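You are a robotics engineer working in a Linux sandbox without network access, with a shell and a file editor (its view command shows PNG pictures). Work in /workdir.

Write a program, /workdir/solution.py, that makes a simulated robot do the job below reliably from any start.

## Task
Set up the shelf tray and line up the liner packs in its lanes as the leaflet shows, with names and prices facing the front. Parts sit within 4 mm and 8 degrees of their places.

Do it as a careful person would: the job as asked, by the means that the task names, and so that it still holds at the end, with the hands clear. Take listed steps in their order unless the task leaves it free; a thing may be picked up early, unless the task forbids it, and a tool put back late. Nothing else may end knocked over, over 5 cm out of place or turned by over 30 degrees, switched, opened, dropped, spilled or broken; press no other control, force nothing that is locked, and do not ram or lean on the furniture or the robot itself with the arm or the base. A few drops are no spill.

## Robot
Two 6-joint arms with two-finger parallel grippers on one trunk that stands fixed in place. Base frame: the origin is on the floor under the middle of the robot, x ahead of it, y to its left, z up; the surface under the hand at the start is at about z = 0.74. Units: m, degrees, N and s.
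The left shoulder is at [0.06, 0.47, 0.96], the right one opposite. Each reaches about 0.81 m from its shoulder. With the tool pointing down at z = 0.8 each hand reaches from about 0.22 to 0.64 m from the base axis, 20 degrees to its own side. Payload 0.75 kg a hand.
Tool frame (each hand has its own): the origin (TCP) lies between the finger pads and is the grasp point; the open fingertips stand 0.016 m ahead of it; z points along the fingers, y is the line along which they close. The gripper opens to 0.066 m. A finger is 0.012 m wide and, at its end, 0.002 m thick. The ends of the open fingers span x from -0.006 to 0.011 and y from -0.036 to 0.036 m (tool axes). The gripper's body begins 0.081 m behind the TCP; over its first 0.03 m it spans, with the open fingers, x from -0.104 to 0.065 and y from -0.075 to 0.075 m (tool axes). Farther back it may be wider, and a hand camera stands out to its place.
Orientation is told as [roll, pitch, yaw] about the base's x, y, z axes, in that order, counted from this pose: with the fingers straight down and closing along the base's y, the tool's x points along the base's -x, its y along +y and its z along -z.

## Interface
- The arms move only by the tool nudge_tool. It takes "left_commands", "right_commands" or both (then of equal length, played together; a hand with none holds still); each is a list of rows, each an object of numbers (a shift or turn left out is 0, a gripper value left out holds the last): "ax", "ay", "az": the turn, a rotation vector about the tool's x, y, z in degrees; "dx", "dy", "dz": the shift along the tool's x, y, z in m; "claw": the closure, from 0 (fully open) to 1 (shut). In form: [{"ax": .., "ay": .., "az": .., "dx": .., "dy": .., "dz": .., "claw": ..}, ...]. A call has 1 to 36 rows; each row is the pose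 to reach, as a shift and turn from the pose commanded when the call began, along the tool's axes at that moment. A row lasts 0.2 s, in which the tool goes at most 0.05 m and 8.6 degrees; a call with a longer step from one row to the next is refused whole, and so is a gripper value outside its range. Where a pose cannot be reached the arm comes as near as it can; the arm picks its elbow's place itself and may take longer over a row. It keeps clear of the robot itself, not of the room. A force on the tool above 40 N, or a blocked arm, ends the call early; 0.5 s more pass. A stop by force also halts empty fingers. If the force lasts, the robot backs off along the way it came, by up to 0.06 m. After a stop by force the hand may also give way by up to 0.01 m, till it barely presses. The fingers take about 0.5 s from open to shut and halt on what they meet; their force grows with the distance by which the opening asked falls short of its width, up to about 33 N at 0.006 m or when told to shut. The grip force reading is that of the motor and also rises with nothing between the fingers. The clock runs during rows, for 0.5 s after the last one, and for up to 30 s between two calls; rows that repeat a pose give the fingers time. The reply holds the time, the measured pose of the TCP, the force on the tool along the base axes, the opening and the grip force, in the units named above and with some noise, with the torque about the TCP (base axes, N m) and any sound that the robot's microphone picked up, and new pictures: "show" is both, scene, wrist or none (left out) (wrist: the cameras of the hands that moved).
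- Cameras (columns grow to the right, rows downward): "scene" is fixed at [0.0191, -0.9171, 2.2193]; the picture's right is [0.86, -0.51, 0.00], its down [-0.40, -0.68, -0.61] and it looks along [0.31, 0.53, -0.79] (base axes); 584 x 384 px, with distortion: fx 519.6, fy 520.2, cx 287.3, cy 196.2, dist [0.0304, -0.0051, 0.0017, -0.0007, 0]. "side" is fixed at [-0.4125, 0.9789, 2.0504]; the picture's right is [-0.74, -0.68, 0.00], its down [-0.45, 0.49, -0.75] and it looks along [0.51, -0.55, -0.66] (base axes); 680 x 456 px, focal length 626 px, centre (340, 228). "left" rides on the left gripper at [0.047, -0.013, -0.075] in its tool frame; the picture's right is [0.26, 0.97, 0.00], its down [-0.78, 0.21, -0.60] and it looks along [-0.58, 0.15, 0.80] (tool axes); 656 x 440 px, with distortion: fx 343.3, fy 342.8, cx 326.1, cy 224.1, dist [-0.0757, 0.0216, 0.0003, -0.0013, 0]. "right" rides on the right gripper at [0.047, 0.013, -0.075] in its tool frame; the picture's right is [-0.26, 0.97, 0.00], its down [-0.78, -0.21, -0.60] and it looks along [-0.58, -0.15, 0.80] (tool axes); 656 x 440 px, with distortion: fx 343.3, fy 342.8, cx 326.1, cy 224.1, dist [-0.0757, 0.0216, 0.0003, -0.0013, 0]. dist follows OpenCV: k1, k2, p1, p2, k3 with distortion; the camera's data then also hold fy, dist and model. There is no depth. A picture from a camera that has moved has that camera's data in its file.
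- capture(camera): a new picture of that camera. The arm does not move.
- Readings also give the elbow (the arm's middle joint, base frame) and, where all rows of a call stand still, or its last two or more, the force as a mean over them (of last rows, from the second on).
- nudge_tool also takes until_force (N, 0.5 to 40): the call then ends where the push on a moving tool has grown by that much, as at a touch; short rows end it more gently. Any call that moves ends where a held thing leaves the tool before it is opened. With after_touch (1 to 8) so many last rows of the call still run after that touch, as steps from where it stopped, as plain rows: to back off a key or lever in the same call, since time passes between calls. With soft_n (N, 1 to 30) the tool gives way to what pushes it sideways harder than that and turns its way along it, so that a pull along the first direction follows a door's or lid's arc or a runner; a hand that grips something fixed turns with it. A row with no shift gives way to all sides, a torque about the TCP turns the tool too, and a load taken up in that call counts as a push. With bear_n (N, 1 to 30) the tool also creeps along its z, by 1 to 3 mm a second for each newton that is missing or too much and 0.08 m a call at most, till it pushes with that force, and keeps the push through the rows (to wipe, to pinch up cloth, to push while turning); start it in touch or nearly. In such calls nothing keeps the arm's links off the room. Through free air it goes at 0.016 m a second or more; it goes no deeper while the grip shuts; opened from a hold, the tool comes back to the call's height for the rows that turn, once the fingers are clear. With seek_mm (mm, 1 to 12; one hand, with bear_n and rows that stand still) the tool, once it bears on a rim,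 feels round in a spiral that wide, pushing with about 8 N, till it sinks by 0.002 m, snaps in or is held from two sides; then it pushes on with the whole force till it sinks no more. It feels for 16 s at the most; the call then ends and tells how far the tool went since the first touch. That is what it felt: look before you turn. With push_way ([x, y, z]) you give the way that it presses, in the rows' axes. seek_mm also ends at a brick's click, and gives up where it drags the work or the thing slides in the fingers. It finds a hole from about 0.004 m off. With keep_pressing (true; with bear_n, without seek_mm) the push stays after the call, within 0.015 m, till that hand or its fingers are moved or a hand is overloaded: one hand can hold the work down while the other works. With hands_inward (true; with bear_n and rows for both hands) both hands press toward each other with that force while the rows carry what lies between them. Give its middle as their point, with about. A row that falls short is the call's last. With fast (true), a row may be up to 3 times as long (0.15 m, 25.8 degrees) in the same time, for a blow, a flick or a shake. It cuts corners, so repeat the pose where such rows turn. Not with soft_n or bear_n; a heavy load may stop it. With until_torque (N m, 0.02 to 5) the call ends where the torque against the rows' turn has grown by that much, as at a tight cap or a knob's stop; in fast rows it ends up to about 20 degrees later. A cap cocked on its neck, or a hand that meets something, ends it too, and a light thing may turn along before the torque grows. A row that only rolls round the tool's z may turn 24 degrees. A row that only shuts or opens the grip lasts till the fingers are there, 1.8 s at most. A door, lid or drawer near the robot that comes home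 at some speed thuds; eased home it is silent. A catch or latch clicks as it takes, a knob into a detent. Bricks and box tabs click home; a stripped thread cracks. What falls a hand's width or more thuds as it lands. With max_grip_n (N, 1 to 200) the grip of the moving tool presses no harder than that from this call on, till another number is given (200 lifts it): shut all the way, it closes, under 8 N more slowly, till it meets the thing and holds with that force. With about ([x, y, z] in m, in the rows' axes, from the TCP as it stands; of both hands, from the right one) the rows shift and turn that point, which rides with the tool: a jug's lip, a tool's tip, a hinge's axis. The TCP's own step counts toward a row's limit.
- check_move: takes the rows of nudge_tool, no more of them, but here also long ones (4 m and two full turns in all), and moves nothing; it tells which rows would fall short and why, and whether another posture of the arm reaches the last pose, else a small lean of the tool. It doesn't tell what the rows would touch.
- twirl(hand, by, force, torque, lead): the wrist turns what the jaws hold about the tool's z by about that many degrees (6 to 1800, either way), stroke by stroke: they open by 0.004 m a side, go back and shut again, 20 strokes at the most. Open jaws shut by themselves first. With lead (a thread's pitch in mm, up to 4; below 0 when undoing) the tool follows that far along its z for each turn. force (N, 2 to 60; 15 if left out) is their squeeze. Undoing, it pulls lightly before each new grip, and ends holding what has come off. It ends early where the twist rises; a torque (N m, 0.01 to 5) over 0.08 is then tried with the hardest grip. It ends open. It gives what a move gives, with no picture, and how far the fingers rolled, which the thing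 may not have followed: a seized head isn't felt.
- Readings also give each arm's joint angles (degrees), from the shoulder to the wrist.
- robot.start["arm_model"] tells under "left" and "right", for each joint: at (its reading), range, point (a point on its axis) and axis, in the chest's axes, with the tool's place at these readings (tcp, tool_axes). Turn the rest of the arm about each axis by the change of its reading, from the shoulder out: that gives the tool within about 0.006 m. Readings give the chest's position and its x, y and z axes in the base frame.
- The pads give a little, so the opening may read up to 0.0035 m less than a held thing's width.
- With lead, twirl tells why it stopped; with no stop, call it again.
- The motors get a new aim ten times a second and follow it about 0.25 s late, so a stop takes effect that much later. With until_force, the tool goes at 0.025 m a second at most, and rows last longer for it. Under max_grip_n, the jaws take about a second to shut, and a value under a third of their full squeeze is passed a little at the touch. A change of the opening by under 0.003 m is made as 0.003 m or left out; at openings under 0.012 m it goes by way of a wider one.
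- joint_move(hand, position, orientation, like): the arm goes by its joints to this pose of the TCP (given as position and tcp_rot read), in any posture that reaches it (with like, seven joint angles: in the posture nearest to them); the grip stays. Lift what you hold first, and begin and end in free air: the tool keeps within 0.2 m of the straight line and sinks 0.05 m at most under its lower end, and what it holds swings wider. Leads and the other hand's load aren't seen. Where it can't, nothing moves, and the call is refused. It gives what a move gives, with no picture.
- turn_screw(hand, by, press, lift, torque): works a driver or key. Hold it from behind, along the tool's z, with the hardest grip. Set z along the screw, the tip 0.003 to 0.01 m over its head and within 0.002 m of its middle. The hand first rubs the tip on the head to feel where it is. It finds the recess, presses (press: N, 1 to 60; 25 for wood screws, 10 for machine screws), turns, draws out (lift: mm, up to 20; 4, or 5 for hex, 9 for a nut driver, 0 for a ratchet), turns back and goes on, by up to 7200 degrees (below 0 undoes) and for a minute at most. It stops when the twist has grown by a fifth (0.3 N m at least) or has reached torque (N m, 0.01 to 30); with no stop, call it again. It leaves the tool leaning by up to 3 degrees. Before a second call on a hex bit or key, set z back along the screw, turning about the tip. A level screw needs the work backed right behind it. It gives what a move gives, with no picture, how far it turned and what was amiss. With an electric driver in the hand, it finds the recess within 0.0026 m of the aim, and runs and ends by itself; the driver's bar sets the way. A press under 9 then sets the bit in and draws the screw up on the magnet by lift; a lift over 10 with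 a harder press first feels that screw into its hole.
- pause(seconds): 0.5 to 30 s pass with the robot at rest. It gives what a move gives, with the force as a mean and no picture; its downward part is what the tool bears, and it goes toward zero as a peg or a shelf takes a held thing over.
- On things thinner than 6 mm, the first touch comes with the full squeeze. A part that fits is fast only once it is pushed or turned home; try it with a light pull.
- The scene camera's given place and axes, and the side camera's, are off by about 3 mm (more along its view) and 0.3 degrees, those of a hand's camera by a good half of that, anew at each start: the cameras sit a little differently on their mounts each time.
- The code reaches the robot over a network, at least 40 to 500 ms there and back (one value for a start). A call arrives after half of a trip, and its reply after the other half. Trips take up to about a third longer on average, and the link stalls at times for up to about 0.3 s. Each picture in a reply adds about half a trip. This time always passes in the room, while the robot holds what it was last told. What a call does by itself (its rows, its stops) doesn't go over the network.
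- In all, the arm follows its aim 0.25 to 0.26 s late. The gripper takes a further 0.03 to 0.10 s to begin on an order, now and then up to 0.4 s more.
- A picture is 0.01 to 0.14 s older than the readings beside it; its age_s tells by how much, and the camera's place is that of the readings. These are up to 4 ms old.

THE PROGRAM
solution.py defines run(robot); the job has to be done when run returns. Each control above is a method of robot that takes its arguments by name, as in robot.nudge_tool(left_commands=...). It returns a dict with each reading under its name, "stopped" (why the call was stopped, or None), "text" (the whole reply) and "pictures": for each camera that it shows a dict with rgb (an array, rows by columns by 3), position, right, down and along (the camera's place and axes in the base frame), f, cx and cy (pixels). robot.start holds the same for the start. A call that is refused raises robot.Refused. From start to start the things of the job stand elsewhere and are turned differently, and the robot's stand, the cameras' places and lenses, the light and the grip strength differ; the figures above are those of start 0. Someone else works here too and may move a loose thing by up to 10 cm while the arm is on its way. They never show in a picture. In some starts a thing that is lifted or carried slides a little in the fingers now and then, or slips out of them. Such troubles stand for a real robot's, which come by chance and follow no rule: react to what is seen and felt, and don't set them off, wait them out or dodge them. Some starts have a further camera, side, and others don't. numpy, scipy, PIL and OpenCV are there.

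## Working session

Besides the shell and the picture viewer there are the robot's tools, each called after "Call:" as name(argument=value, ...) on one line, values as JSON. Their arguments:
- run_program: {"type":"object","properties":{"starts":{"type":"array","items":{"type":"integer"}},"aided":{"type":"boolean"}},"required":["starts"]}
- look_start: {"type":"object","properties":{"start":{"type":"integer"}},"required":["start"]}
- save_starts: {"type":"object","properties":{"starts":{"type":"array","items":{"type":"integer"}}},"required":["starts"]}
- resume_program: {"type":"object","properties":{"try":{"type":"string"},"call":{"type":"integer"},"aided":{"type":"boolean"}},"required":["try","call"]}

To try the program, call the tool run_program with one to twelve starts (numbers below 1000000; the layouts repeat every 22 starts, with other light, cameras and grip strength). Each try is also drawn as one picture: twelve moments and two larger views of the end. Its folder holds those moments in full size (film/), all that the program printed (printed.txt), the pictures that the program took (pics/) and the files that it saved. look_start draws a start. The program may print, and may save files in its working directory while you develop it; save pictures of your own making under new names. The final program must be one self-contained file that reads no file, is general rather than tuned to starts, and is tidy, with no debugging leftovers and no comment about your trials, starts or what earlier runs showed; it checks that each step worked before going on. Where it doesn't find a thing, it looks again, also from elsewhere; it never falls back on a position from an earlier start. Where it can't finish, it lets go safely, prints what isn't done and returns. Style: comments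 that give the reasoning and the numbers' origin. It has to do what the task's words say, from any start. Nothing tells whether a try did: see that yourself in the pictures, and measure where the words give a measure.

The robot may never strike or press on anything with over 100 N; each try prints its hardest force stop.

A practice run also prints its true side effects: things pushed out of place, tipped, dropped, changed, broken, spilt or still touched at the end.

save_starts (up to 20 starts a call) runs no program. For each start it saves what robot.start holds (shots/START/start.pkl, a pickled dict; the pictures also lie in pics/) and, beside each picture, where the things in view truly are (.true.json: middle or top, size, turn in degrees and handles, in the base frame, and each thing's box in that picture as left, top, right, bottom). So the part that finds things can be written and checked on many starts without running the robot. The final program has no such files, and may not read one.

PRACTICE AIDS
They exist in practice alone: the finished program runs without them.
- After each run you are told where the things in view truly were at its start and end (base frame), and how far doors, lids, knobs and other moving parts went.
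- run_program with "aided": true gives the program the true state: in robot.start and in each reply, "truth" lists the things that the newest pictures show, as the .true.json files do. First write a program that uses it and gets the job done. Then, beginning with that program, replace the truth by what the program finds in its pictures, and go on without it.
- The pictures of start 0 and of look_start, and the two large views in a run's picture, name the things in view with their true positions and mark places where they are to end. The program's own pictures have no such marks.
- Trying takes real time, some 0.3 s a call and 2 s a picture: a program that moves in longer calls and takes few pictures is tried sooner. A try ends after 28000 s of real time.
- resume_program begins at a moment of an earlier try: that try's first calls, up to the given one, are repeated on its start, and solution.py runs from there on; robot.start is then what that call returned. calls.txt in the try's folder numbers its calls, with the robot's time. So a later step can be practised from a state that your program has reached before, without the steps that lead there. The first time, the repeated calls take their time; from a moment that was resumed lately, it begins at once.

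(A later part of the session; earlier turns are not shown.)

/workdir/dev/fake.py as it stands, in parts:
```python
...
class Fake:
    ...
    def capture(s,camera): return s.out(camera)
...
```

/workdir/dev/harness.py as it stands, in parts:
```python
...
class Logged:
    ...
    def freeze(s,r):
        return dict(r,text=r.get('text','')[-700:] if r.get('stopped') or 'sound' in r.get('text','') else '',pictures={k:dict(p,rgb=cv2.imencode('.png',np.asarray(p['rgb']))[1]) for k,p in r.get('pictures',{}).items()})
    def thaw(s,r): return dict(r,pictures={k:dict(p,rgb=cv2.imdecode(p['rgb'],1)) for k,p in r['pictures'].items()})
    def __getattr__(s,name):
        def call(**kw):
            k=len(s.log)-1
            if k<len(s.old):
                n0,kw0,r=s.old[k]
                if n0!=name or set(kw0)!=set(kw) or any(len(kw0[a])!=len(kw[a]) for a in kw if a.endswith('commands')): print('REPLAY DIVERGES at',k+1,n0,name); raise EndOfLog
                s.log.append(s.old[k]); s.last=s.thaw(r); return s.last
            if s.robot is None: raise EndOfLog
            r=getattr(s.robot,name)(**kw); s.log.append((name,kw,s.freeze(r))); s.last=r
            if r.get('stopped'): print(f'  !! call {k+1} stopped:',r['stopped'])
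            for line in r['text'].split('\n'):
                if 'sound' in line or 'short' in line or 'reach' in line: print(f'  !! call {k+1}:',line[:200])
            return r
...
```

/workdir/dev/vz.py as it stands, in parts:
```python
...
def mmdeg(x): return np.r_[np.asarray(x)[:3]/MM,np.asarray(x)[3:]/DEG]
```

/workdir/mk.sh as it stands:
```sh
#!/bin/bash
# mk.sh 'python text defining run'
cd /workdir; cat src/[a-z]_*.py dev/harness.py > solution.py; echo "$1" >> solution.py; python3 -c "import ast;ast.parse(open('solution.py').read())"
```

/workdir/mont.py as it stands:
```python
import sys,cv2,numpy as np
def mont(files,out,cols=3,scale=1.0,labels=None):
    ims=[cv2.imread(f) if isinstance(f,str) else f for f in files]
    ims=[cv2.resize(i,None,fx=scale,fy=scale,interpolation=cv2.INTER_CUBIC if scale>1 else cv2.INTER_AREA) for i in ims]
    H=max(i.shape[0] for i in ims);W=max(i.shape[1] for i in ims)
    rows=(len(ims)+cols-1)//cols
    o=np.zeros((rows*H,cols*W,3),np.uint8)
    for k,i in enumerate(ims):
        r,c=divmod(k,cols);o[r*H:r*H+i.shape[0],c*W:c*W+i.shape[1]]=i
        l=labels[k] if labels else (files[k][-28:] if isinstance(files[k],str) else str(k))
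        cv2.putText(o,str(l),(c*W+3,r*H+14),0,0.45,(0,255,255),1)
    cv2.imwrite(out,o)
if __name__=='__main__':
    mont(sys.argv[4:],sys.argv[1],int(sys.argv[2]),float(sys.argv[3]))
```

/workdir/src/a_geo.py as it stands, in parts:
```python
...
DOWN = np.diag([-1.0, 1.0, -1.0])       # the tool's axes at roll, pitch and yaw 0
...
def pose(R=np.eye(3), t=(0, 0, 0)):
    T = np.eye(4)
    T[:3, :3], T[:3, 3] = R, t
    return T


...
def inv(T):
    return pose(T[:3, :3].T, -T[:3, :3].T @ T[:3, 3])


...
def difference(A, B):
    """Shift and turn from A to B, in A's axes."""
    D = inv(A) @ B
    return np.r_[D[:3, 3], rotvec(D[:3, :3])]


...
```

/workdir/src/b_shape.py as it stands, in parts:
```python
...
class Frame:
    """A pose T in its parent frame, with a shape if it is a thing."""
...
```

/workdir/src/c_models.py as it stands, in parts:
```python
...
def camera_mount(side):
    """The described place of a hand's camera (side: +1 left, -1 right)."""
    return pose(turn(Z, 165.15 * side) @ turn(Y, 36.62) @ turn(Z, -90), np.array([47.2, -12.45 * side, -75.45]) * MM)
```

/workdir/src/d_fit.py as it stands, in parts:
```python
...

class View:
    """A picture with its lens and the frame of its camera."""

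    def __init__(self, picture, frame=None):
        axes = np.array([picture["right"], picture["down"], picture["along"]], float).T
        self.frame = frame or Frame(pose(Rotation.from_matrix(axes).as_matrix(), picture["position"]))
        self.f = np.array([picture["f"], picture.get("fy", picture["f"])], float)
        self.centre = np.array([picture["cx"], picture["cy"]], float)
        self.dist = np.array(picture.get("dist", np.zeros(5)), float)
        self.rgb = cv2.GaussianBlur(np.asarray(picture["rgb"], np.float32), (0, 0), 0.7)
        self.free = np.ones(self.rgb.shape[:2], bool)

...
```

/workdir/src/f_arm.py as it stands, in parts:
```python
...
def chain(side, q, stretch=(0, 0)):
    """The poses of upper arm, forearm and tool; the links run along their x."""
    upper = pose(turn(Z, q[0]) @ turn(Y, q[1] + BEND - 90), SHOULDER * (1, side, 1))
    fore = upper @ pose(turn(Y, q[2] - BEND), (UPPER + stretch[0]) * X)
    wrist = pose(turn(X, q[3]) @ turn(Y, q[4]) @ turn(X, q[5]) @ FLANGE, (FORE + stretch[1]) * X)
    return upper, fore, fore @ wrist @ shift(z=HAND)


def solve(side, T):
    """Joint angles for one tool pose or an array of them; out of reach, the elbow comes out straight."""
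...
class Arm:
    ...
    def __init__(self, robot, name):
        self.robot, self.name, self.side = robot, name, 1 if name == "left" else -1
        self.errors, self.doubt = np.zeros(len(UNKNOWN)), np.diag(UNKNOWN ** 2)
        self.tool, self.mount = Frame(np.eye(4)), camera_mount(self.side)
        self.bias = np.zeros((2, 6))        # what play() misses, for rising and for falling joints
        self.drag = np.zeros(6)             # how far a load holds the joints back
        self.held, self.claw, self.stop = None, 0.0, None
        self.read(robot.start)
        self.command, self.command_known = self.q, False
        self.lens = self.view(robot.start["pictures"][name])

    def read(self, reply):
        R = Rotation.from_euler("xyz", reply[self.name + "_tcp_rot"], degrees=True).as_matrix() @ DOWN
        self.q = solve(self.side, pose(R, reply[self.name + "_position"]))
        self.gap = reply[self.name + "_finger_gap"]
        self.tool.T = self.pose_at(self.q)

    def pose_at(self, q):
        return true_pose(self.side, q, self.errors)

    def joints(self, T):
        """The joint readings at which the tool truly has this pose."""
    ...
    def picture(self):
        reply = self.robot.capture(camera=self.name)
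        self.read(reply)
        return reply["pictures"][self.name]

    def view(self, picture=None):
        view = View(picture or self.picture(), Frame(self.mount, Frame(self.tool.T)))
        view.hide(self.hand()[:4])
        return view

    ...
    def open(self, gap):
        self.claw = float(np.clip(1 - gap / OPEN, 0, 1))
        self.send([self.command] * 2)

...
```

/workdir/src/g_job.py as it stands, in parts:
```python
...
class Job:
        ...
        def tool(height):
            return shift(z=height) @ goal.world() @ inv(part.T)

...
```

```bash
cd /workdir && cat src/g_job.py; tail -8 solution.py
```

```text
# ---------------------------------------------------------------- grips and places

LIFT = 85 * MM          # carries a part's underside over the tallest one, the 70 mm back plate
PULL = 122 * MM         # brings the back slot within reach and leaves the tray's middle 45 mm inside the mat's edge
# The space over the mat and round it in which loose parts may stand, seen or not.
CROWD = Shape([(box((-270, 175), (-530, 530), (0, 66)), "film")], 1.0)
IN_STAND = spread((3, 2, 0.2), (2, 0.1, 1))
TRAY_STILL, TRAY_MOVED = spread((1, 1, 0.4), (0.1, 0.1, 0.3)), spread((40, 40, 0.4), (0.1, 0.1, 5))


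def grip(point, tilt, lean=0, flip=0):
    """The tool with its fingertips at a point, closing along y; tilt turns it about y, lean about x."""
    return pose(turn(Y, tilt) @ turn(X, lean) @ turn(Z, flip) @ DOWN, point) @ shift(*-TIP)


def grips(part):
    """Ways to take a part by its faces, with their costs.

    The hand tilts along the part, and holds a plate off centre, where the reach needs it. Packs end 8 mm apart
    and the fence 14 mm from them, which admits only the ends of the wedge-shaped fingers. For a pack that is out
    of reach otherwise, the hand also leans across it.
    """
    depth = {"back plate": 24, "divider": 20, "fence": 10}.get(part.kind, 10) * MM
    offsets = (-0.4, -0.3, -0.15, 0, 0.15, 0.3, 0.4) if part.length > 0.1 else (0,)
    leans = (0, -15, 15, -25, 25) if part.is_pack else (0,)
    found = []
    for offset, tilt, lean, flip in itertools.product(offsets, range(-48, 49, 6), leans, (0, 180)):
        G = grip((offset * part.length, 0, part.height - depth - part.thickness / 2 * np.sin(abs(lean) * DEG)), tilt, lean, flip)
        # With the camera's side of the hand down, it would see the part at a grazing angle.
        found.append((G, (tilt / 35) ** 2 + 8 * offset ** 2 + abs(lean) / 3 + 3 * max(-G[2, 0], 0)))
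    return map(np.array, zip(*found))


class Place(Frame):
    """Where a part belongs in the tray, and the part that is meant for it."""

    def __init__(self, tray, kind, x, y, yaw=-90):
        super().__init__(flat(x * MM, y * MM, FLOOR * MM, yaw), tray)
        self.kind, self.part = kind, None

    def poses(self):
        """Unprinted plates go in either way round."""
        printed = self.kind.endswith(("pack", "ticket"))
        return [self.world() @ flat(0, 0, 0, yaw) for yaw in ((0,) if printed else (0, 180))]

    def offset(self, part):
        return min((difference(T, part.world()) for T in self.poses()), key=lambda x: abs(x[5]))

    def holds(self, part, shift_mm=2.5):
        """Well inside the 4 mm and 8 degrees asked for; a plate has to be down in its slot at both ends."""
        x = self.offset(part)
        return (np.linalg.norm(x[:2]) < shift_mm * MM and np.linalg.norm(x[3:]) < 6 * DEG
                and x[2] + abs(x[4]) * part.length / 2 < 3 * MM)


def leaflet_steps(tray):
    """The places in the leaflet's order. Lanes fill from the back; the plain one is on the robot's left."""
    places = [Place(tray, "back plate", BACK_X, 0)]
    places += [Place(tray, "divider", (BACK_X + FENCE_X) / 2, y, 0) for y in (LANE, 0, -LANE)]
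    lanes = (("plain", LANE / 2), ("rose", -LANE / 2))
    places += [Place(tray, name + " pack", x, y) for name, y in lanes for x in PACK_X]
    places += [Place(tray, "fence", FENCE_X, 0)]
    return places + [Place(tray, name + " ticket", TICKET_X, y) for name, y in lanes]


# Camera orientations to choose from: every direction from 42 degrees up, and every roll about it.
AIM = unit(np.array([0, -0.17, 1]))     # the clearest part of the picture, just above the fingertips
SIGHTS = np.array([turn(Z, azimuth) @ turn(Y, 90 + elevation) @ turn(Z, roll) @ turn(X, -9.6)
                   for azimuth in range(0, 360, 20) for elevation in (84, 70, 56, 42) for roll in range(0, 360, 30)])


# ---------------------------------------------------------------- the job

class Job:
    def __init__(self, robot):
        self.robot = robot
        self.arms = [Arm(robot, "left"), Arm(robot, "right")]
        self.tray = Frame(np.eye(4), None, tray_shape())
        self.mat = Frame(np.eye(4), self.tray, mat_shape())
        self.crowd = Frame(np.eye(4), self.mat, CROWD)
        self.parts, self.places, self.home = [], leaflet_steps(self.tray), None

    def other(self, arm):
        return self.arms[arm is self.arms[0]]

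    def things(self, but=None):
        """Everything that stands on the table."""
        held = [arm.held for arm in self.arms]
        return [self.tray, self.mat] + [p for p in self.parts if p is not but and p not in held]

    def scene(self, arm):
        """Everything that an arm's camera may have in view."""
        return [self.tray, self.mat] + self.parts + self.other(arm).limbs()[:7]

    # ------------------------------------------------------------ going about

    def path(self, arm, goal):
        """A clear way in joint space: straight if possible, else bowed up and back by shoulder and elbow."""
        things, other = self.things() + [self.crowd], self.other(arm).limbs()

        def room(q):
            limbs = arm.limbs(q)
            return min(clearance(limbs, things, 12 * MM), clearance(limbs, other, 42 * MM) - 30 * MM)

        needed = min(room(arm.q), room(goal)) - 2 * MM
        for bow in ((0, 0), (-3, 0), (-6, 0), (-10, 0), (-15, 10), (-30, 25), (-45, 35), (-65, 45)):
            u = np.linspace(0, 1, int(max(np.abs(goal - arm.q).max() / 5, -bow[0] / 2)) + 3)[1:, None]
            u = (1 - np.cos(np.pi * u)) / 4 + u / 2         # eases in and out
            path = arm.q + (goal - arm.q) * u + np.sin(np.pi * u) * np.r_[0, bow, 0, 0, 0]
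            path[:-1] = np.clip(path[:-1], LOW - 4, HIGH + 4)
            if all(room(q) >= needed for q in path[:-1]):
                return path
        return None

    def travel(self, arm, goal):
        """Takes an arm that is above the parts to these joint angles. Ends early if what it holds slips out."""
        for _ in range(4):
            if not arm.command_known:
                arm.jump(arm.q - play(arm.side, arm.q)[0])
            path = self.path(arm, goal)
            if path is None and not self.parked(self.other(arm)):
                self.park(self.other(arm))
                path = self.path(arm, goal)
            if path is None:
                break
            if arm.follow(path) or self.dropped(arm):
                return
        raise Stuck(f"the {arm.name} arm finds no way")

    def rest(self, arm):
        return solve(arm.side, pose(DOWN, (0.3, 0.5 * arm.side, 1.03)))

    def parked(self, arm):
        return np.abs(arm.q - self.rest(arm)).max() < 6

    def park(self, arm):
        if not self.parked(arm):
            self.travel(arm, self.rest(arm))

    def dropped(self, arm):
        """Notes it if the last call ended because the held part left the fingers."""
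        lost = arm.held is not None and arm.stop is not None and "force" not in arm.stop
        if lost:
            self.forget(arm.held)
        return lost

    def forget(self, part):
        self.parts.remove(part)
        for place in self.places:
            if place.part is part:
                place.part = None
        for arm in self.arms:
            if arm.held is part:
                arm.held = None

    # ------------------------------------------------------------ looking

    def viewpoint(self, arm, points, distance, dislike, avoid=(), keep_off=()):
        """Joint angles from which the camera sees most of the points; dislike rates the directions of sight."""
        rotations = np.r_[SIGHTS, SIGHTS]
        sights = rotations @ AIM
        cameras = np.tile(np.eye(4), (len(sights), 1, 1))
        cameras[:, :3, :3] = rotations
        cameras[:, :3, 3] = points.mean(0) - sights * distance * np.repeat((1, 1.3), len(SIGHTS))[:, None]
        tools = cameras @ inv(arm.mount)
        cost = (arm.strain(tools) + dislike(sights) + np.repeat((0, 0.4), len(SIGHTS))
                + np.abs(solve(arm.side, tools) - arm.q).max(1) / 300)
        for eye in avoid:
            cost += 2 * np.exp(-((cameras[:, :3, 3] - eye) ** 2).sum(1) / 0.07 ** 2)
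        other = self.other(arm).limbs()
        lens, best = copy.copy(arm.lens), (np.inf, None)
        for k in np.argsort(cost)[:250]:
            if cost[k] >= best[0]:
                break
            lens.frame = Frame(cameras[k])
            total = cost[k] + 4 * (1 - lens.sees(points, other[:7] + list(keep_off)).mean())
            if total < best[0]:
                q = arm.joints(tools[k])
                limbs = arm.limbs(q)
                if (clearance(limbs, self.things() + [self.crowd], 0.03) >= 0.03
                        and clearance(limbs, other + list(keep_off), 0.06) >= 0.06):
                    best = total, q
        if best[1] is None:
            raise Stuck(f"the {arm.name} camera finds no viewpoint")
        return best[1]

    def look(self, arm, *aim, **limits):
        if arm.claw:
            arm.open(OPEN)
        self.travel(arm, self.viewpoint(arm, *aim, **limits))
        return arm.view()

    def tray_points(self):
        return apply(self.tray.T, box((-135, -95, 115, 135), (-95, -45, 0, 45, 95), (RAIL_TOP,)))

    def locate_tray(self):
        """A first estimate from whichever camera shows the tray. From here on it defines where things are."""
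        for arm in self.arms:
            arm.jump(self.rest(arm))
        for camera in ("scene", "side"):
            if camera in self.robot.start["pictures"]:
                if find_tray(View(self.robot.capture(camera=camera)["pictures"][camera]), self.tray, self.things()):
                    return
        for y, arm in itertools.product((0.1, -0.05), self.arms):
            arm.jump(solve(arm.side, pose(DOWN, (0.32, y * arm.side, 1.05))))
            found = find_tray(arm.view(), self.tray, self.things())
            arm.jump(self.rest(arm))
            if found:
                return
        raise Stuck("the tray isn't to be seen")

    def calibrate(self, arm):
        """The readings are off by up to 12 mm and 6 degrees; pictures of the tray from varied postures mend that."""
        self.park(self.other(arm))
        used, eyes = 0, []
        for batch in range(3):
            shots = []
            for k in range(6 if batch else 8):
                # Round the arm's side of the tray, steeply and flatly in turn.
                way = turn(Z, -arm.side * (0, 75, 30, 110)[k % 4]) @ turn(Y, (45, 80, 62)[k % 3]) @ X
                self.travel(arm, self.viewpoint(arm, self.tray_points(), 0.25, lambda s: 8 * (1 - s @ way), avoid=eyes))
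                shots.append((arm.picture(), arm.q))
                eyes.append(apply(arm.tool.T, arm.mount[:3, 3]))
            if used or arm.fit_mount([picture for picture, _ in shots]):
                used += sum(arm.learn(*shot, self.tray, self.scene(arm)) for shot in shots)
            if used >= 6:
                return
        raise Stuck(f"the {arm.name} camera doesn't make out the tray")

    def see_tray(self, view, arm):
        return any(Fit(view, [self.tray], self.scene(arm), self.tray, prior, least=0.65).good
                   for prior in (TRAY_STILL, TRAY_STILL * (5, 5, 1, 1, 1, 5) * (5, 5, 1, 1, 1, 5), TRAY_MOVED))

    def measure(self, view, arm, part, prior):
        if part.is_pack:
            return fit_print(view, part, self.scene(arm), prior) > 0
        return Fit(view, [part], self.scene(arm), part, prior).good

    def missing(self, kinds):
        return [kind for kind in kinds if sum(p.kind == kind for p in self.parts) < sum(p.kind == kind for p in self.places)]

    def survey(self, kinds, near=None):
        """Looks over the mat and the table round it, nearest spots first, until all parts of these kinds are known."""
        spots = [(x, y * side) for x, y in ((40, 200), (-110, 240), (40, 330), (40, 265), (110, 300), (-90, 350))
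                 for side in (1, -1)]
        spots += [(x, y) for x in (-200, -50, 100) for y in (-440, -300, -150, 0, 150, 300, 440)]
        spots = [apply(self.mat.world(), np.array([x, y, 40]) * MM) for x, y in spots]
        if near is not None:
            spots = [near] + sorted(spots, key=lambda s: np.linalg.norm(s - near))[:14]
        for spot in spots:
            if not self.missing(kinds):
                break
            arm = self.arms[bool(spot[1] < 0)]
            points = spot + box((-60, 0, 60), (-60, 0, 60), (0,))
            way = turn(Y, 62 if spot[0] < self.mat.world()[0, 3] else 85) @ X
            view = self.look(arm, points, 0.25, lambda s: 10 * (1 - s @ way))
            plates = [kind for kind in self.missing(KINDS) if not kind.endswith("pack")]
            for part in find_packs(view, self.things()[:2]) + find_plates(view, self.scene(arm), plates):
                if clearance([part], self.parts) > 1 * MM:
                    self.parts.append(part)

    # ------------------------------------------------------------ planning

    def fits(self, arm, T, gap, part=None):
        """Whether the hand has room at T. The fingertips may brush a neighbour; the rest keeps clear."""
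        hand, things = arm.hand(T, gap), self.things(but=part)
        own = [Frame(part.world(), None, part.shape)] if part else []
        return (clearance(hand[2:4], things, 4 * MM) >= 4 * MM and clearance(hand[4:], things + own, 6 * MM) >= 6 * MM
                and clearance(hand[:2], things, 0) > -2 * MM)

    def effort(self, arm, tools):
        return arm.strain(tools) + arm.strain(shift(z=LIFT) @ tools)

    def stops(self, part, place):
        """Free places where a part can be set down on its way, to be taken anew or by the other hand."""
        if part.is_pack:
            poses = [self.tray.T @ flat(-70 * MM, y * MM, FLOOR * MM, -90) for y in (LANE / 2, -LANE / 2)]
            poses += [self.mat.world() @ flat(x * MM, y * MM, 0, yaw) for x in (-115, -10) for y in (175, 275, 375)
                      for yaw in (-90, 0, 180)]
        else:
            poses = [T for p in self.places if p is not place and KINDS[p.kind][0] == KINDS[part.kind][0] for T in p.poses()]
        others = [p for p in self.parts if p is not part]
        return [T for T in poses if clearance([Frame(T, None, part.shape)], others) > (5 * MM if part.is_pack else 1 * MM)
                and np.linalg.norm(T[:3, 3] - part.world()[:3, 3]) > 0.02]

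    def plan(self, part, place, holder=None):
        """The first leg of the cheapest way to the place, over at most two stops: (cost, arm, grip, destination)."""
        G, cost = grips(part)
        if holder:
            G, cost = np.r_[[inv(part.T)], G], np.r_[0, cost]
        goals = place.poses()
        poses = [part.world()] + goals + self.stops(part, place)
        effort = np.array([[self.effort(arm, T @ G) for arm in self.arms] for T in poses])
        if holder:
            effort[:, :, 0][:, [arm is not holder for arm in self.arms]] = np.inf
            effort[0] = np.inf
            effort[0, self.arms.index(holder), 0] = 0
        checked, actual = set(), part.T

        def leg(a, b):
            while True:
                total = effort[a] + effort[b] + cost
                if holder and a:
                    total[:, 0] = np.inf
                i, k = np.unravel_index(total.argmin(), total.shape)
                new = [p for p in (b, a) if (p, k) not in checked and (p or not holder)]
                if not new or total[i, k] == np.inf:
                    return total[i, k], self.arms[i], G[k], poses[b]
                checked.add((new[0], k))
                parent, own = part.parent, part.T
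                part.put(poses[new[0]])
                gap = OPEN if abs(G[k][2, 1]) > 0.2 and new[0] == a else part.thickness + 3 * MM
                if not self.fits(self.arms[i], poses[new[0]] @ G[k], gap, part):
                    effort[new[0], :, k] = np.inf
                part.T, part.parent = own, parent

        # Cost from each pose on to the end, working back from the place; a stop costs as much as an awkward grip.
        onward = {b: 0 for b in range(1, 1 + len(goals))}
        best = (np.inf, None, None, None)
        for stops in range(3):
            for b in sorted(onward, key=onward.get):
                if onward[b] < best[0]:
                    first = leg(0, b)
                    best = min(best, (first[0] + onward[b],) + first[1:], key=lambda option: option[0])
            if best[0] < 7 * (stops + 1) or stops == 2:
                break
            near = sorted(onward, key=onward.get)[:4]
            for a in range(1 + len(goals), len(poses)):
                if np.isfinite(effort[0] + effort[a]).any() or not stops:
                    onward[a] = min([onward.get(a, np.inf)] + [leg(a, b)[0] + onward[b] + 7 for b in near if b != a])
        return best

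    # ------------------------------------------------------------ moving the tray

    def drag_tray(self, goal, handles, squeeze):
        """Slides the tray to a pose with the hand at one of these tool poses (tray frame), watched by the other."""
        start = self.tray.T
        cost = np.array([self.effort(arm, start @ handles) + self.effort(arm, goal @ handles) for arm in self.arms])
        cost += 3 * (1 + handles[:, 2, 2])
        for i, k in zip(*np.unravel_index(np.argsort(cost, None), cost.shape)):
            arm, G = self.arms[i], handles[k]
            if cost[i, k] == np.inf:
                raise Stuck("the tray is out of reach")
            if clearance(arm.hand(start @ G, 0.03)[2:], self.things(), 4 * MM) >= 4 * MM:
                break
        watcher = self.other(arm)
        self.park(watcher)
        arm.open(24 * MM if squeeze else OPEN)
        self.travel(arm, arm.joints(shift(z=LIFT) @ start @ G))
        swept = arm.limbs(arm.joints(start @ G)) + arm.limbs(arm.joints(goal @ G))
        self.check_tray(watcher, swept)
        start, off = self.tray.T, shift(0 if squeeze else -8 * MM)
        arm.settle(shift(z=0.02) @ self.tray.T @ off @ G, TIP[None], 1 * MM)
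        if arm.settle(self.tray.T @ off @ G, TIP[None], 1.5 * MM, pace=8 * MM):
            if squeeze:
                arm.shut(200)
            way = difference(start, goal)
            legs = int(np.linalg.norm(way[:3]) / 0.025) + 1
            for share in np.r_[np.arange(1, legs + 1) * 0.97 / legs, 0.99, 1]:
                aim = start @ step(way * share) @ G
                if not arm.line(aim, pace=8 * MM, learn=False):
                    break
                arm.drag += np.clip(0.8 * (arm.q - arm.joints(aim)), -1.5, 1.5)
            # Take the strain out of the arm before letting go.
            arm.drag = np.zeros(6)
            arm.send([arm.q - play(arm.side, arm.q)[0]] * 2)
            self.tray.T = arm.tool.T @ inv(G)
            self.tray.T = flat(*self.tray.T[:2, 3], MAT_TOP, yaw_of(self.tray.T))
        if squeeze:
            arm.open(24 * MM)
        else:
            arm.line(shift(-5 * MM) @ arm.tool.T)
        arm.line(shift(z=LIFT) @ arm.tool.T)
        self.check_tray(watcher)

    def check_tray(self, arm, keep_off=()):
        eyes = []
        for _ in range(3):
            view = self.look(arm, self.tray_points(), 0.27, lambda s: 3 * (1 + s[:, 2]), avoid=eyes, keep_off=keep_off)
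            if self.see_tray(view, arm):
                return
            eyes.append(view.eye())
        raise Stuck("the tray isn't to be seen")

    def pull_tray(self):
        """No hand reaches the back slot where the tray stands, so it is drawn nearer by the middle divider's rails."""
        goal = self.home @ shift(-PULL)
        handles = np.array([grip((-0.1, 0, 9 * MM), tilt, 0, flip) for tilt in (0, -10, -20) for flip in (0, 180)])
        for _ in range(3):
            if np.abs(difference(goal, self.tray.T) / (0.008, 0.012, 1, 1, 1, 5 * DEG)).max() < 1:
                return
            self.drag_tray(goal, handles, squeeze=True)
        raise Stuck("the tray doesn't come nearer")

    # ------------------------------------------------------------ moving a part

    def pick(self, arm, part, G):
        """Takes a part and lifts it. Returns whether it hangs in the hand."""
        self.park(self.other(arm))
        if arm.claw:
            arm.open(OPEN)
        planned = part.world()
        self.travel(arm, arm.joints(shift(z=LIFT) @ planned @ G))
        # Someone may have moved it meanwhile.
        if not self.measure(arm.view(), arm, part, ON_MAT if part.is_pack else IN_STAND):
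            self.forget(part)
            self.survey([part.kind], near=planned[:3, 3] + 0.04 * Z)
            return False
        T = part.world() @ G
        gaps = (OPEN, 60 * MM, 55 * MM) if part.is_pack else (24 * MM, 14 * MM)
        arm.open(next((gap for gap in gaps if self.fits(arm, T, gap, part)), gaps[-1]))
        arm.settle(shift(z=0.028) @ T, TIP[None], 1 * MM)
        there = arm.settle(T, TIP[None], 1 * MM, pace=8 * MM)
        if there:
            arm.shut(GRIP[part.is_pack])
        if not there or not -5 * MM < arm.gap - part.thickness < 8 * MM:
            arm.open(gaps[0])
            arm.line(shift(z=LIFT) @ T)
            return False
        # The fingers centre the part and turn its faces square to them.
        held = inv(arm.tool.T) @ part.world()
        square = shift(*TIP) @ pose(turn(np.cross(held[:3, 1], Y * np.sign(held[1, 1])), 1 / DEG)) @ shift(*-TIP) @ held
        square[1, 3] = 0
        part.T, part.parent, arm.held = square, arm.tool, part
        if not (arm.line(shift(z=0.02) @ arm.tool.T, pace=6 * MM, learn=False) and arm.line(shift(z=LIFT) @ T)):
            self.dropped(arm)
        return arm.held is not None

    def watch(self, arm, part, goal):
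        """The other hand's camera measures the tray, and a held plate against it. Returns whether it did."""
        watcher, eyes = self.other(arm), []
        marks = box((-0.5, -0.25, 0.25, 0.5), (0,), (0, 1)) * (part.length / MM, 0, part.height / MM)
        points = np.r_[apply(part.world(), marks), apply(goal, marks), self.tray_points()[::2]]
        low = arm.limbs(arm.joints(goal @ inv(part.T)))[:7]

        def dislike(sights):
            # Half along the plate, so that both its side and its line show.
            return 6 * (np.abs(sights @ goal[:3, 1]) - 0.45) ** 2 + 4 * (sights[:, 2] + 0.75) ** 2

        for _ in range(3):
            view = self.look(watcher, points, 0.27, dislike, avoid=eyes, keep_off=low)
            eyes.append(view.eye())
            if self.see_tray(view, watcher) and (part.is_pack or self.measure_held(view, watcher, part)):
                return True
        return False

    def measure_held(self, view, arm, part):
        """A held part can slide along the fingers and swing about the line between them, but little else."""
        pivot = Frame(pose(part.T[:3, :3], TIP - 4 * MM * Z), part.parent)
        x, y, z = apply(inv(pivot.T), part.T[:3, 3])
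        lever = np.eye(6)
        lever[:3, 3:] = [[0, z, -y], [-z, 0, x], [y, -x, 0]]
        priors = [spread((slide, 0.6, slide), (1.5, swing, 0.5)) for slide, swing in ((2, 2), (6, 10))]
        return any(self.measure(view, arm, part, lever @ prior @ lever.T) for prior in priors)

    def put(self, arm, part, goal):
        """Sets the held part down at a pose in the tray or on the mat, and lets go."""
        base = self.tray if np.abs(apply(inv(self.tray.T), goal[:3, 3])[:2] / (0.146, 0.102)).max() < 1 else self.mat
        goal = Frame(inv(base.world()) @ goal, base)

        def tool(height):
            return shift(z=height) @ goal.world() @ inv(part.T)

        def corners():
            return apply(part.T, box((-0.5, 0.5), (0,), (0,)) * part.length / MM)

        self.travel(arm, arm.joints(tool(LIFT)))
        for attempt in range(4):
            if arm.held is None:
                return
            if part.is_pack:
                if base is self.tray and not attempt:
                    self.watch(arm, part, goal.world())
                arm.line(tool(0.03))
                self.measure_held(arm.view(), arm, part)
            else:
                arm.line(tool(0.035))
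                if not self.watch(arm, part, goal.world()):
                    raise Stuck("not seen in the hand")
            if not arm.settle(tool(0.017), corners(), 0.7 * MM, pace=8 * MM) and self.dropped(arm):
                return
            end = 4 * MM if part.kind == "fence" else -1.5 * MM
            arm.line(tool(end), pace=4 * MM, learn=False)
            if self.dropped(arm):
                return
            if arm.miss(tool(max(end, 0)), corners())[:, 2].max() < 3 * MM:
                break
            arm.line(tool(0.02))
        arm.open(part.thickness + (3.5 * MM if part.is_pack or part.kind == "fence" else 10 * MM))
        arm.held = None
        part.put(goal.world(), base if base is self.tray else None)
        arm.line(shift(z=0.015) @ arm.tool.T, pace=5 * MM, learn=False)
        arm.line(shift(z=LIFT - 0.015) @ arm.tool.T)
        if part.is_pack:
            arm.open(OPEN)
            view, seer = arm.view(), arm
        else:
            view, seer = self.other(arm).view(), self.other(arm)
        self.see_tray(view, seer)
        if not self.measure(view, seer, part, ON_MAT if part.is_pack else spread((2, 1, 3), (3, 2, 0.5))):
            self.forget(part)

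    def fill(self, place):
        """Brings a part to its place and sees that it sits there."""
        for _ in range(8):
            if place.part and place.holds(place.part):
                return
            taken = [p.part for p in self.places]
            if not any(p.kind == place.kind and p not in taken for p in self.parts) and not place.part:
                self.survey([place.kind], near=place.world()[:3, 3])
            choice = [place.part] if place.part else [p for p in self.parts if p.kind == place.kind and p not in taken]
            if not choice:
                raise Stuck(f"no {place.kind} is to be seen")
            (cost, arm, G, _), part = min(((self.plan(p, place), p) for p in choice), key=lambda option: option[0][0])
            if cost == np.inf:
                raise Stuck(f"the {place.kind} is out of reach")
            origin, place.part = part.world(), part
            if self.pick(arm, part, G):
                if part.is_pack:
                    self.measure_held(arm.view(), arm, part)
                cost, _, _, goal = self.plan(part, place, holder=arm)
                self.put(arm, part, goal if cost < np.inf else origin)
        raise Stuck(f"the {place.kind} doesn't come to sit in its place")

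    def prepare(self):
        self.locate_tray()
        self.home = self.tray.T
        self.mat.put(self.tray.T @ shift(2 * MM))
        for arm in self.arms:
            self.calibrate(arm)
        self.survey(KINDS)


GRIP = (200, 15)
    finally:
        print('calls',ncall(),'time',r.last['time'],'cpu',round(time.process_time()-t0))
        if robot: pickle.dump(r.log,open('log.pkl','wb'))

def main(r):
    job=Job(r); job.prepare(); print([brief(p) for p in job.parts])
    DEV["lines"]=1; job.pull_tray()
def run(robot): dev_run(robot,main,fits=1)
```

View /workdir/start0/pics/000_scene.png

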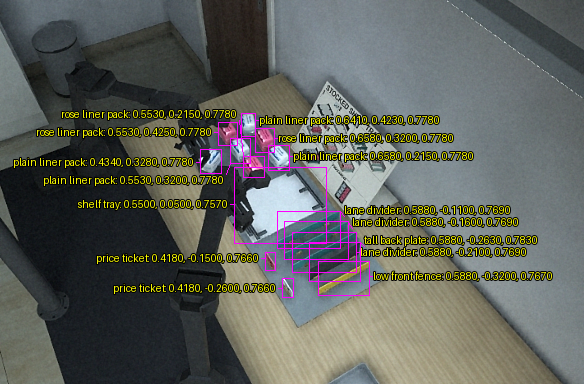

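Call:
run_program(starts=[0], aided=true)

```text
start 0: the program crashed; ended at 11 s after 5 calls; force stops 0; side effects: none; picture: runs/008_start0/film.png
truly, at the start (base frame, m): lane divider middle [0.588, -0.11, 0.769], turned -90.0 degrees; lane divider middle [0.588, -0.16, 0.769], turned -90.0 degrees; lane divider middle [0.588, -0.21, 0.769], turned -90.0 degrees; tall back plate middle [0.588, -0.263, 0.783], turned 0.0 degrees; low front fence middle [0.588, -0.32, 0.767], turned 0.0 degrees; plain liner pack middle [0.641, 0.423, 0.778], turned -109.0 degrees; plain liner pack middle [0.658, 0.215, 0.778], turned -86.0 degrees; plain liner pack middle [0.553, 0.32, 0.778], turned -90.0 degrees; plain liner pack middle [0.434, 0.328, 0.778], turned 33.0 degrees; price ticket middle [0.418, -0.26, 0.766], turned -90.0 degrees; rose liner pack middle [0.658, 0.32, 0.778], turned -96.0 degrees; rose liner pack middle [0.553, 0.425, 0.778], turned -92.0 degrees; rose liner pack middle [0.553, 0.215, 0.778], turned -91.0 degrees; rose liner pack middle [0.448, 0.215, 0.778], turned -96.0 degrees; price ticket middle [0.418, -0.15, 0.766], turned -90.0 degrees; shelf tray middle [0.55, 0.05, 0.757], turned -90.0 degrees
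truly, at the end (base frame, m): lane divider middle [0.588, -0.11, 0.769], turned -90.0 degrees; lane divider middle [0.588, -0.16, 0.769], turned -90.0 degrees; lane divider middle [0.588, -0.21, 0.769], turned -90.0 degrees; tall back plate middle [0.588, -0.263, 0.783], turned 0.0 degrees; low front fence middle [0.588, -0.32, 0.767], turned 0.0 degrees; plain liner pack middle [0.641, 0.423, 0.778], turned -109.0 degrees; plain liner pack middle [0.658, 0.215, 0.778], turned -86.0 degrees; plain liner pack middle [0.553, 0.32, 0.778], turned -90.0 degrees; plain liner pack middle [0.434, 0.328, 0.778], turned 33.0 degrees; price ticket middle [0.418, -0.26, 0.766], turned -90.0 degrees; rose liner pack middle [0.658, 0.32, 0.778], turned -96.0 degrees; rose liner pack middle [0.553, 0.425, 0.778], turned -92.0 degrees; rose liner pack middle [0.553, 0.215, 0.778], turned -91.0 degrees; rose liner pack middle [0.448, 0.215, 0.778], turned -96.0 degrees; price ticket middle [0.418, -0.15, 0.766], turned -90.0 degrees; shelf tray middle [0.55, 0.05, 0.757], turned -90.0 degrees
[3]     fit tray ok 0.96 n=122 moved [-1.2 -3.5 -0.   0.   0.   0. ] sd [0.6 0.6 0.1 0.  0.  0.3]
[3] tray at [540.8  56.5] 0.04211217331876956
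Traceback (most recent call last):
  File "solution.py", line 1535, in dev_run
    try: main(r)
         ~~~~^^^
  File "solution.py", line 1543, in main
    job=Job(r); job.prepare(); print([brief(p) for p in job.parts])
                ~~~~~~~~~~~^^
  File "solution.py", line 1460, in prepare
    self.calibrate(arm)
    ~~~~~~~~~~~~~~^^^^^
  File "solution.py", line 1510, in g
    r=f(self,*a,**k)
  File "solution.py", line 1152, in calibrate
    shots.append((arm.picture(), arm.q))
                  ~~~~~~~~~~~^^
  File "solution.py", line 813, in picture
    self.read(reply)
    ~~~~~~~~~^^^^^^^
  File "solution.py", line 772, in read
    R = Rotation.from_euler("xyz", reply[self.name + "_tcp_rot"], degrees=True).as_matrix() @ DOWN
                                   ~~~~~^^^^^^^^^^^^^^^^^^^^^^^^
KeyError: 'left_tcp_rot'
Traceback (most recent call last):
  File "solution.py", line 1545, in run
    def run(robot): dev_run(robot,main,fits=1)
                    ~~~~~~~^^^^^^^^^^^^^^^^^^^
  File "solution.py", line 1539, in dev_run
    print('calls',ncall(),'time',r.last['time'],'cpu',round(time.process_time()-t0))
                                 ~~~~~~^^^^^^^^
KeyError: 'time'
```

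```bash
cd /workdir && ls runs/008_start0 runs/008_start0/pics; cat runs/008_start0/pics/*left*.json | head -c 1500; python3 -c "
import pickle
d=pickle.load(open('shots/0/start.pkl','rb'))
for k,v in d.items():
    if k not in('pictures','arm_model','text','truth'): print(k,v)
"; cat dev/arm0.py | head -60
```

```text
runs/008_start0:
calls.txt
film
film.png
pics
printed.txt
solution.py

runs/008_start0/pics:
000_left.json
000_left.png
000_right.json
000_right.png
000_scene.json
000_scene.png
000_side.json
000_side.png
003_scene.json
003_scene.png
006_left.json
006_left.png
{"position": [0.2835, 0.1199, 1.1187], "right": [-0.256, 0.9666, 0.0126], "down": [0.7809, 0.1991, 0.5922], "along": [0.5699, 0.1614, -0.8057], "f": 343.3, "cx": 326.1, "cy": 224.1, "fy": 342.8, "dist": [-0.0757, 0.0216, 0.0003, -0.0013, 0], "model": "radial", "age_s": 0.027}{"position": [0.3063, 0.0574, 0.9831], "right": [-0.002, 1.0, 0.0004], "down": [0.5346, 0.0008, 0.845], "along": [0.845, 0.0018, -0.5346], "f": 343.3, "cx": 326.1, "cy": 224.1, "fy": 342.8, "dist": [-0.0757, 0.0216, 0.0003, -0.0013, 0], "model": "radial", "age_s": 0.048}stopped None
time 0.0
left_position [0.3288, 0.1313, 1.0429]
left_tcp_rot [0.6, 0.5, 0.0]
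left_force [-0.9, 0.0, -0.1]
left_torque [0.03, 0.04, -0.01]
left_finger_gap 0.0661
left_grasp_force 0.1
left_joint angles [51.6, 15.0, 0.0, 73.4, 0.0, 92.4, 51.5]
left_elbow [0.1442, 0.364, 1.234]
right_position [0.3236, -0.1441, 1.0483]
right_tcp_rot [-0.4, 0.4, 0.2]
right_force [0.2, -0.9, -0.2]
right_torque [-0.01, 0.02, 0.02]
right_finger_gap 0.0661
right_grasp_force 0.1
right_joint angles [51.0, 12.1, 0.0, 76.5, 0.1, 92.0, 50.8]
right_elbow [0.136, -0.3759, 1.241]
chest position [0.0, 0.0001, 0.9602]
chest axes [[1.0, 0.0004, 0.0], [-0.0004, 1.0, 0.0], [0.0, 0.0, 1.0]]
def play(h,q):
    q=np.array(q)*SG[h]
    fore=np.cos(np.radians(q[1]+q[2]-90))*L2
    F=rz(q[0])@ry(q[1]+q[2]-90); z=fk(h,q*SG[h])[1][:,2]
    t=np.cross(z,[0,0,-1.])
    g=L1*np.sin(np.radians(q[1]+A1))+0.75*fore+0.07*(z@rz(q[0])[:,0])-0.4
    mid=np.array([0,1.33+3.2*g,0.45,0.5*t@F[:,0],-0.08+0.6*t@(F@rx(q[3]))[:,1],0])*SG[h]
    return mid,np.array([0.16,1.15+1.9*g,0.43,0.17,0.28,0.18])
class Arm:
    def __init__(s,robot,h,log):
        s.r=robot;s.h=h;s.log=log;s.read(robot.start);s.qc=s.q-play(h,s.q)[0];s.bias=np.zeros((2,6))
    def read(s,r):
        s.last=r;s.p=np.array(r[s.h+'_position']);s.R=rpy(*r[s.h+'_tcp_rot']);s.q=ik(s.h,s.p,s.R)
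        if s.q is None: s.q=np.delete(r[s.h+'_joint angles'],2)
        s.gap=r[s.h+'_finger_gap']
    def home(s,p,R):
        r=s.r.joint_move(hand=s.h,position=[float(x) for x in p],orientation=[float(x) for x in torpy(R)]);s.read(r);s.qc=ik(s.h,p,R)
    def send(s,qs,claw=None,fast=False,tag='',**kw):
        p,R=fk(s.h,s.qc);rows=[]
        for q in qs:
            p2,R2=fk(s.h,q)
            row=dict(zip(('dx','dy','dz','ax','ay','az'),map(float,np.r_[R.T@(p2-p),Rot.from_matrix(R.T@R2).as_rotvec(degrees=True)])))
            if claw is not None: row['claw']=float(claw)
            rows.append(row)
        if fast: kw['fast']=True
        r=s.r.nudge_tool(**{s.h+'_commands':rows},**kw);s.qc=np.array(qs[-1]);s.read(r);s.log.append((tag,s.h,s.qc.copy(),r))
        if r['stopped'] or 'reach' in r['text']: print('!!',r['stopped'],s.q);s.qc=s.q.copy()
        return r
    def follow(s,path,learn=True,**kw):
        q=s.q.copy();qc=s.qc.copy();out=[];run=np.zeros(6)
        for k,w in enumerate(path):
            d=w-q;mv=np.abs(d)>[0.04,0.04,0.06,0.15,0.12,0.15];sg=np.sign(d)
            mid,half=play(s.h,w);e=mid-sg*half+np.where(sg>0,s.bias[0],s.bias[1])
            if k==0 and len(path)>1: out.append(np.where(mv,q-e,qc))
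            qc=np.where(mv,w-e,qc);run=np.where(mv,np.where(run*d>0,run+d,d),run);q=np.where(mv,w,q);out.append(qc)
        out.append(qc)
        rows=[];prev=s.qc
        for c in out:
            (p0,R0_),(p1,R1)=fk(s.h,prev),fk(s.h,c)
            n=int(max(np.linalg.norm(p1-p0)/0.04,Rot.from_matrix(R0_.T@R1).magnitude()/np.radians(7.5))+1)
            rows+=[prev+(c-prev)*(i+1)/n for i in range(n)];prev=c
        show=kw.pop('show',None)
        while rows:
            part,rows=rows[:36],rows[36:]
            r=s.send(part,**kw,**({'show':show} if show and not rows else {}))
            if r['stopped']: return r
        if learn:
            err=s.q-q
            for j in range(6):
                if abs(run[j])>0.3: s.bias[0 if run[j]>0 else 1,j]+=np.clip(err[j],-.5,.5)*(0.6 if j<3 else 0.3)
        return r
    def line(s,p,R,step=0.02,**kw):
        p=np.array(p,float);rv=Rot.from_matrix(R@s.R.T).as_rotvec()
        n=int(max(np.linalg.norm(p-s.p)/step,np.linalg.norm(rv)/np.radians(6))+1)
        path=[ik(s.h,s.p+(p-s.p)*u,Rot.from_rotvec(rv*u).as_matrix()@s.R) for u in np.arange(1,n+1)/n]
        r=s.follow(path,**kw)
        print(kw.get('tag',''),'err',np.round((s.p-p)*1000,1),np.round(Rot.from_matrix(s.R@R.T).as_rotvec(degrees=True),1),'dq',np.round(s.q-path[-1],2),'F',r[s.h+'_force'])
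        return r
```

```bash
cd /workdir && cat dev/vz.py && cat > dev/t24.py <<'E'
exec(open('dev/vz.py').read())
import pickle
np.set_printoptions(precision=2,suppress=True)
for n in range(0,20,2):
    d=pickle.load(open(f'shots/{n}/start.pkl','rb'))
    for h,s in (('left',1),('right',-1)):
        R = Rotation.from_euler("xyz", d[h + "_tcp_rot"], degrees=True).as_matrix() @ DOWN
        T=pose(R,d[h+'_position']); v=View(d['pictures'][h])
        print(n,h,mmdeg(difference(camera_mount(s),inv(T)@v.frame.T)),d['chest position'],d['chest axes'][0])
E
python3 dev/t24.py
```

```text
import sys,pickle,time,glob,json,os
sys.path[:0]=['/workdir','/workdir/dev']
from mont import mont
for _f in sorted(glob.glob('/workdir/src/[a-z]_*.py')): exec(compile(open(_f).read(),_f,'exec'),globals())
np.set_printoptions(precision=2,suppress=True,linewidth=220)
def draw(view,outl=None,s=1,extra=(),wire=()):
    im=cv2.resize((255*(np.clip(view.rgb[...,::-1],0,255)/255.)**0.7).astype('uint8'),None,fx=s,fy=s,interpolation=cv2.INTER_CUBIC)
    im[cv2.resize((~view.free).astype('uint8'),None,fx=s,fy=s,interpolation=cv2.INTER_NEAREST)>0,0]=120
    for o in (outl if isinstance(outl,list) else [outl]):
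      if o is not None and len(o.thing):
        m=o.misfit() if hasattr(o,'edge') else None
        for i,p in enumerate(view.project(o.points())):
            c=(0,255,255) if m is None else ((0,255,0) if abs(m[i])<1.2 and o.clarity[i]>0.3 else (0,0,255))
            cv2.circle(im,tuple(np.round((p*s+(s-1)/2)*16).astype(int)),14,c,-1,cv2.LINE_AA,4)
    for P in list(extra)+[apply(t.world(),t.shape.samples) for t in wire]:
        for p in view.project(P):
            if abs(p).max()<2000: cv2.circle(im,tuple(np.round((p*s+(s-1)/2)*16).astype(int)),14,(0,255,255),-1,cv2.LINE_AA,4)
    return im
def mmdeg(x): return np.r_[np.asarray(x)[:3]/MM,np.asarray(x)[3:]/DEG]
0 left [ 1.46  1.38  0.94 -0.02  0.    0.02] [0.0, 0.0001, 0.9602] [1.0, 0.0004, 0.0]
0 right [-0.71 -0.15  0.38 -0.01  0.03  0.  ] [0.0, 0.0001, 0.9602] [1.0, 0.0004, 0.0]
2 left [-0.07 -1.44 -1.26  0.09  0.03 -0.01] [-0.0002, -0.0, 0.96] [1.0, 0.0, 0.0]
2 right [ 0.61  0.21  0.97  0.11  0.03 -0.1 ] [-0.0002, -0.0, 0.96] [1.0, 0.0, 0.0]
4 left [ 1.65 -0.07 -0.1   0.02 -0.1   0.03] [-0.0001, 0.0001, 0.96] [1.0, 0.0, 0.0]
4 right [-0.1   0.05  0.55 -0.03 -0.07  0.  ] [-0.0001, 0.0001, 0.96] [1.0, 0.0, 0.0]
6 left [ 0.76  1.9   1.22 -0.02  0.01  0.06] [0.0001, -0.0001, 0.9602] [1.0, 0.0, 0.0]
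6 right [-0.39 -0.4   0.08  0.03  0.03  0.03] [0.0001, -0.0001, 0.9602] [1.0, 0.0, 0.0]
8 left [-1.12 -0.03 -0.46 -0.11 -0.02 -0.06] [-0.0, -0.0002, 0.9601] [1.0, 0.0004, 0.0]
8 right [ 0.35 -0.44  0.25 -0.14  0.15 -0.08] [-0.0, -0.0002, 0.9601] [1.0, 0.0004, 0.0]
10 left [ 2.07 -0.42 -0.21 -0.04 -0.01  0.11] [0.0, -0.0, 0.9597] [1.0, 0.0, 0.0]
10 right [ 0.14  0.21  0.75 -0.04  0.01  0.12] [0.0, -0.0, 0.9597] [1.0, 0.0, 0.0]
12 left [ 1.21 -1.33 -1.09  0.03 -0.11  0.01] [-0.0, -0.0, 0.9601] [1.0, 0.0004, 0.0]
12 right [ 0.45  0.37  0.98 -0.04 -0.12 -0.06] [-0.0, -0.0, 0.9601] [1.0, 0.0004, 0.0]
14 left [-0.02 -0.95 -0.92 -0.05  0.01  0.06] [0.0001, 0.0, 0.9599] [1.0, 0.0, 0.0]
14 right [ 0.46 -0.    0.67 -0.01 -0.01 -0.03] [0.0001, 0.0, 0.9599] [1.0, 0.0, 0.0]
16 left [ 2.22  0.23 -0.11  0.   -0.08  0.05] [0.0001, -0.0, 0.96] [1.0, 0.0, 0.0]
16 right [-0.14  0.2   0.88 -0.01 -0.1   0.05] [0.0001, -0.0, 0.96] [1.0, 0.0, 0.0]
18 left [-1.58 -0.07 -0.07  0.06 -0.06  0.03] [-0.0001, -0.0001, 0.9601] [1.0, 0.0004, 0.0]
18 right [ 0.3  -0.16  0.13  0.04 -0.02  0.01] [-0.0001, -0.0001, 0.9601] [1.0, 0.0004, 0.0]
```

```bash
cd /workdir && python3 - <<'E'
import re
def sub(f,a,b):
    s=open(f).read(); assert s.count(a)==1,(f,a,s.count(a)); open(f,'w').write(s.replace(a,b))
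sub('src/d_fit.py','''class View:
''','''def camera_pose(picture):
    axes = np.array([picture["right"], picture["down"], picture["along"]], float).T
    return pose(Rotation.from_matrix(axes).as_matrix(), picture["position"])


class View:
''')
sub('src/d_fit.py','''        axes = np.array([picture["right"], picture["down"], picture["along"]], float).T
        self.frame = frame or Frame(pose(Rotation.from_matrix(axes).as_matrix(), picture["position"]))
''','''        self.frame = frame or Frame(camera_pose(picture))
''')
sub('src/f_arm.py','''        self.lens = self.view(robot.start["pictures"][name])
''','''        self.lens = self.view(robot.start["pictures"][name])
        self.given_mount = inv(chain(self.side, self.q)[2]) @ camera_pose(robot.start["pictures"][name])
''')
sub('src/f_arm.py','''        self.q = solve(self.side, pose(R, reply[self.name + "_position"]))
        self.gap = reply[self.name + "_finger_gap"]
        self.tool.T = self.pose_at(self.q)
''','''        self.gap = reply[self.name + "_finger_gap"]
        self.read_pose(pose(R, reply[self.name + "_position"]))

    def read_pose(self, T):
        self.q = solve(self.side, T)
        self.tool.T = self.pose_at(self.q)
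''')
sub('src/f_arm.py','''        reply = self.robot.capture(camera=self.name)
        self.read(reply)
        return reply["pictures"][self.name]
''','''        picture = self.robot.capture(camera=self.name)["pictures"][self.name]
        self.read_pose(camera_pose(picture) @ inv(self.given_mount))
        return picture
''')
sub('dev/harness.py',"s.log.append(s.old[k]); s.last=s.thaw(r); return s.last","s.log.append(s.old[k]); r=s.thaw(r); s.last=dict(s.last,**r); return r")
sub('dev/harness.py',"s.log.append((name,kw,s.freeze(r))); s.last=r","s.log.append((name,kw,s.freeze(r))); s.last=dict(s.last,**r)")
E
./mk.sh 'def main(r):
    job=Job(r); job.prepare(); print([brief(p) for p in job.parts])
    DEV["lines"]=1; job.pull_tray()
def run(robot): dev_run(robot,main,fits=1)'
```

```text
(no output)
```

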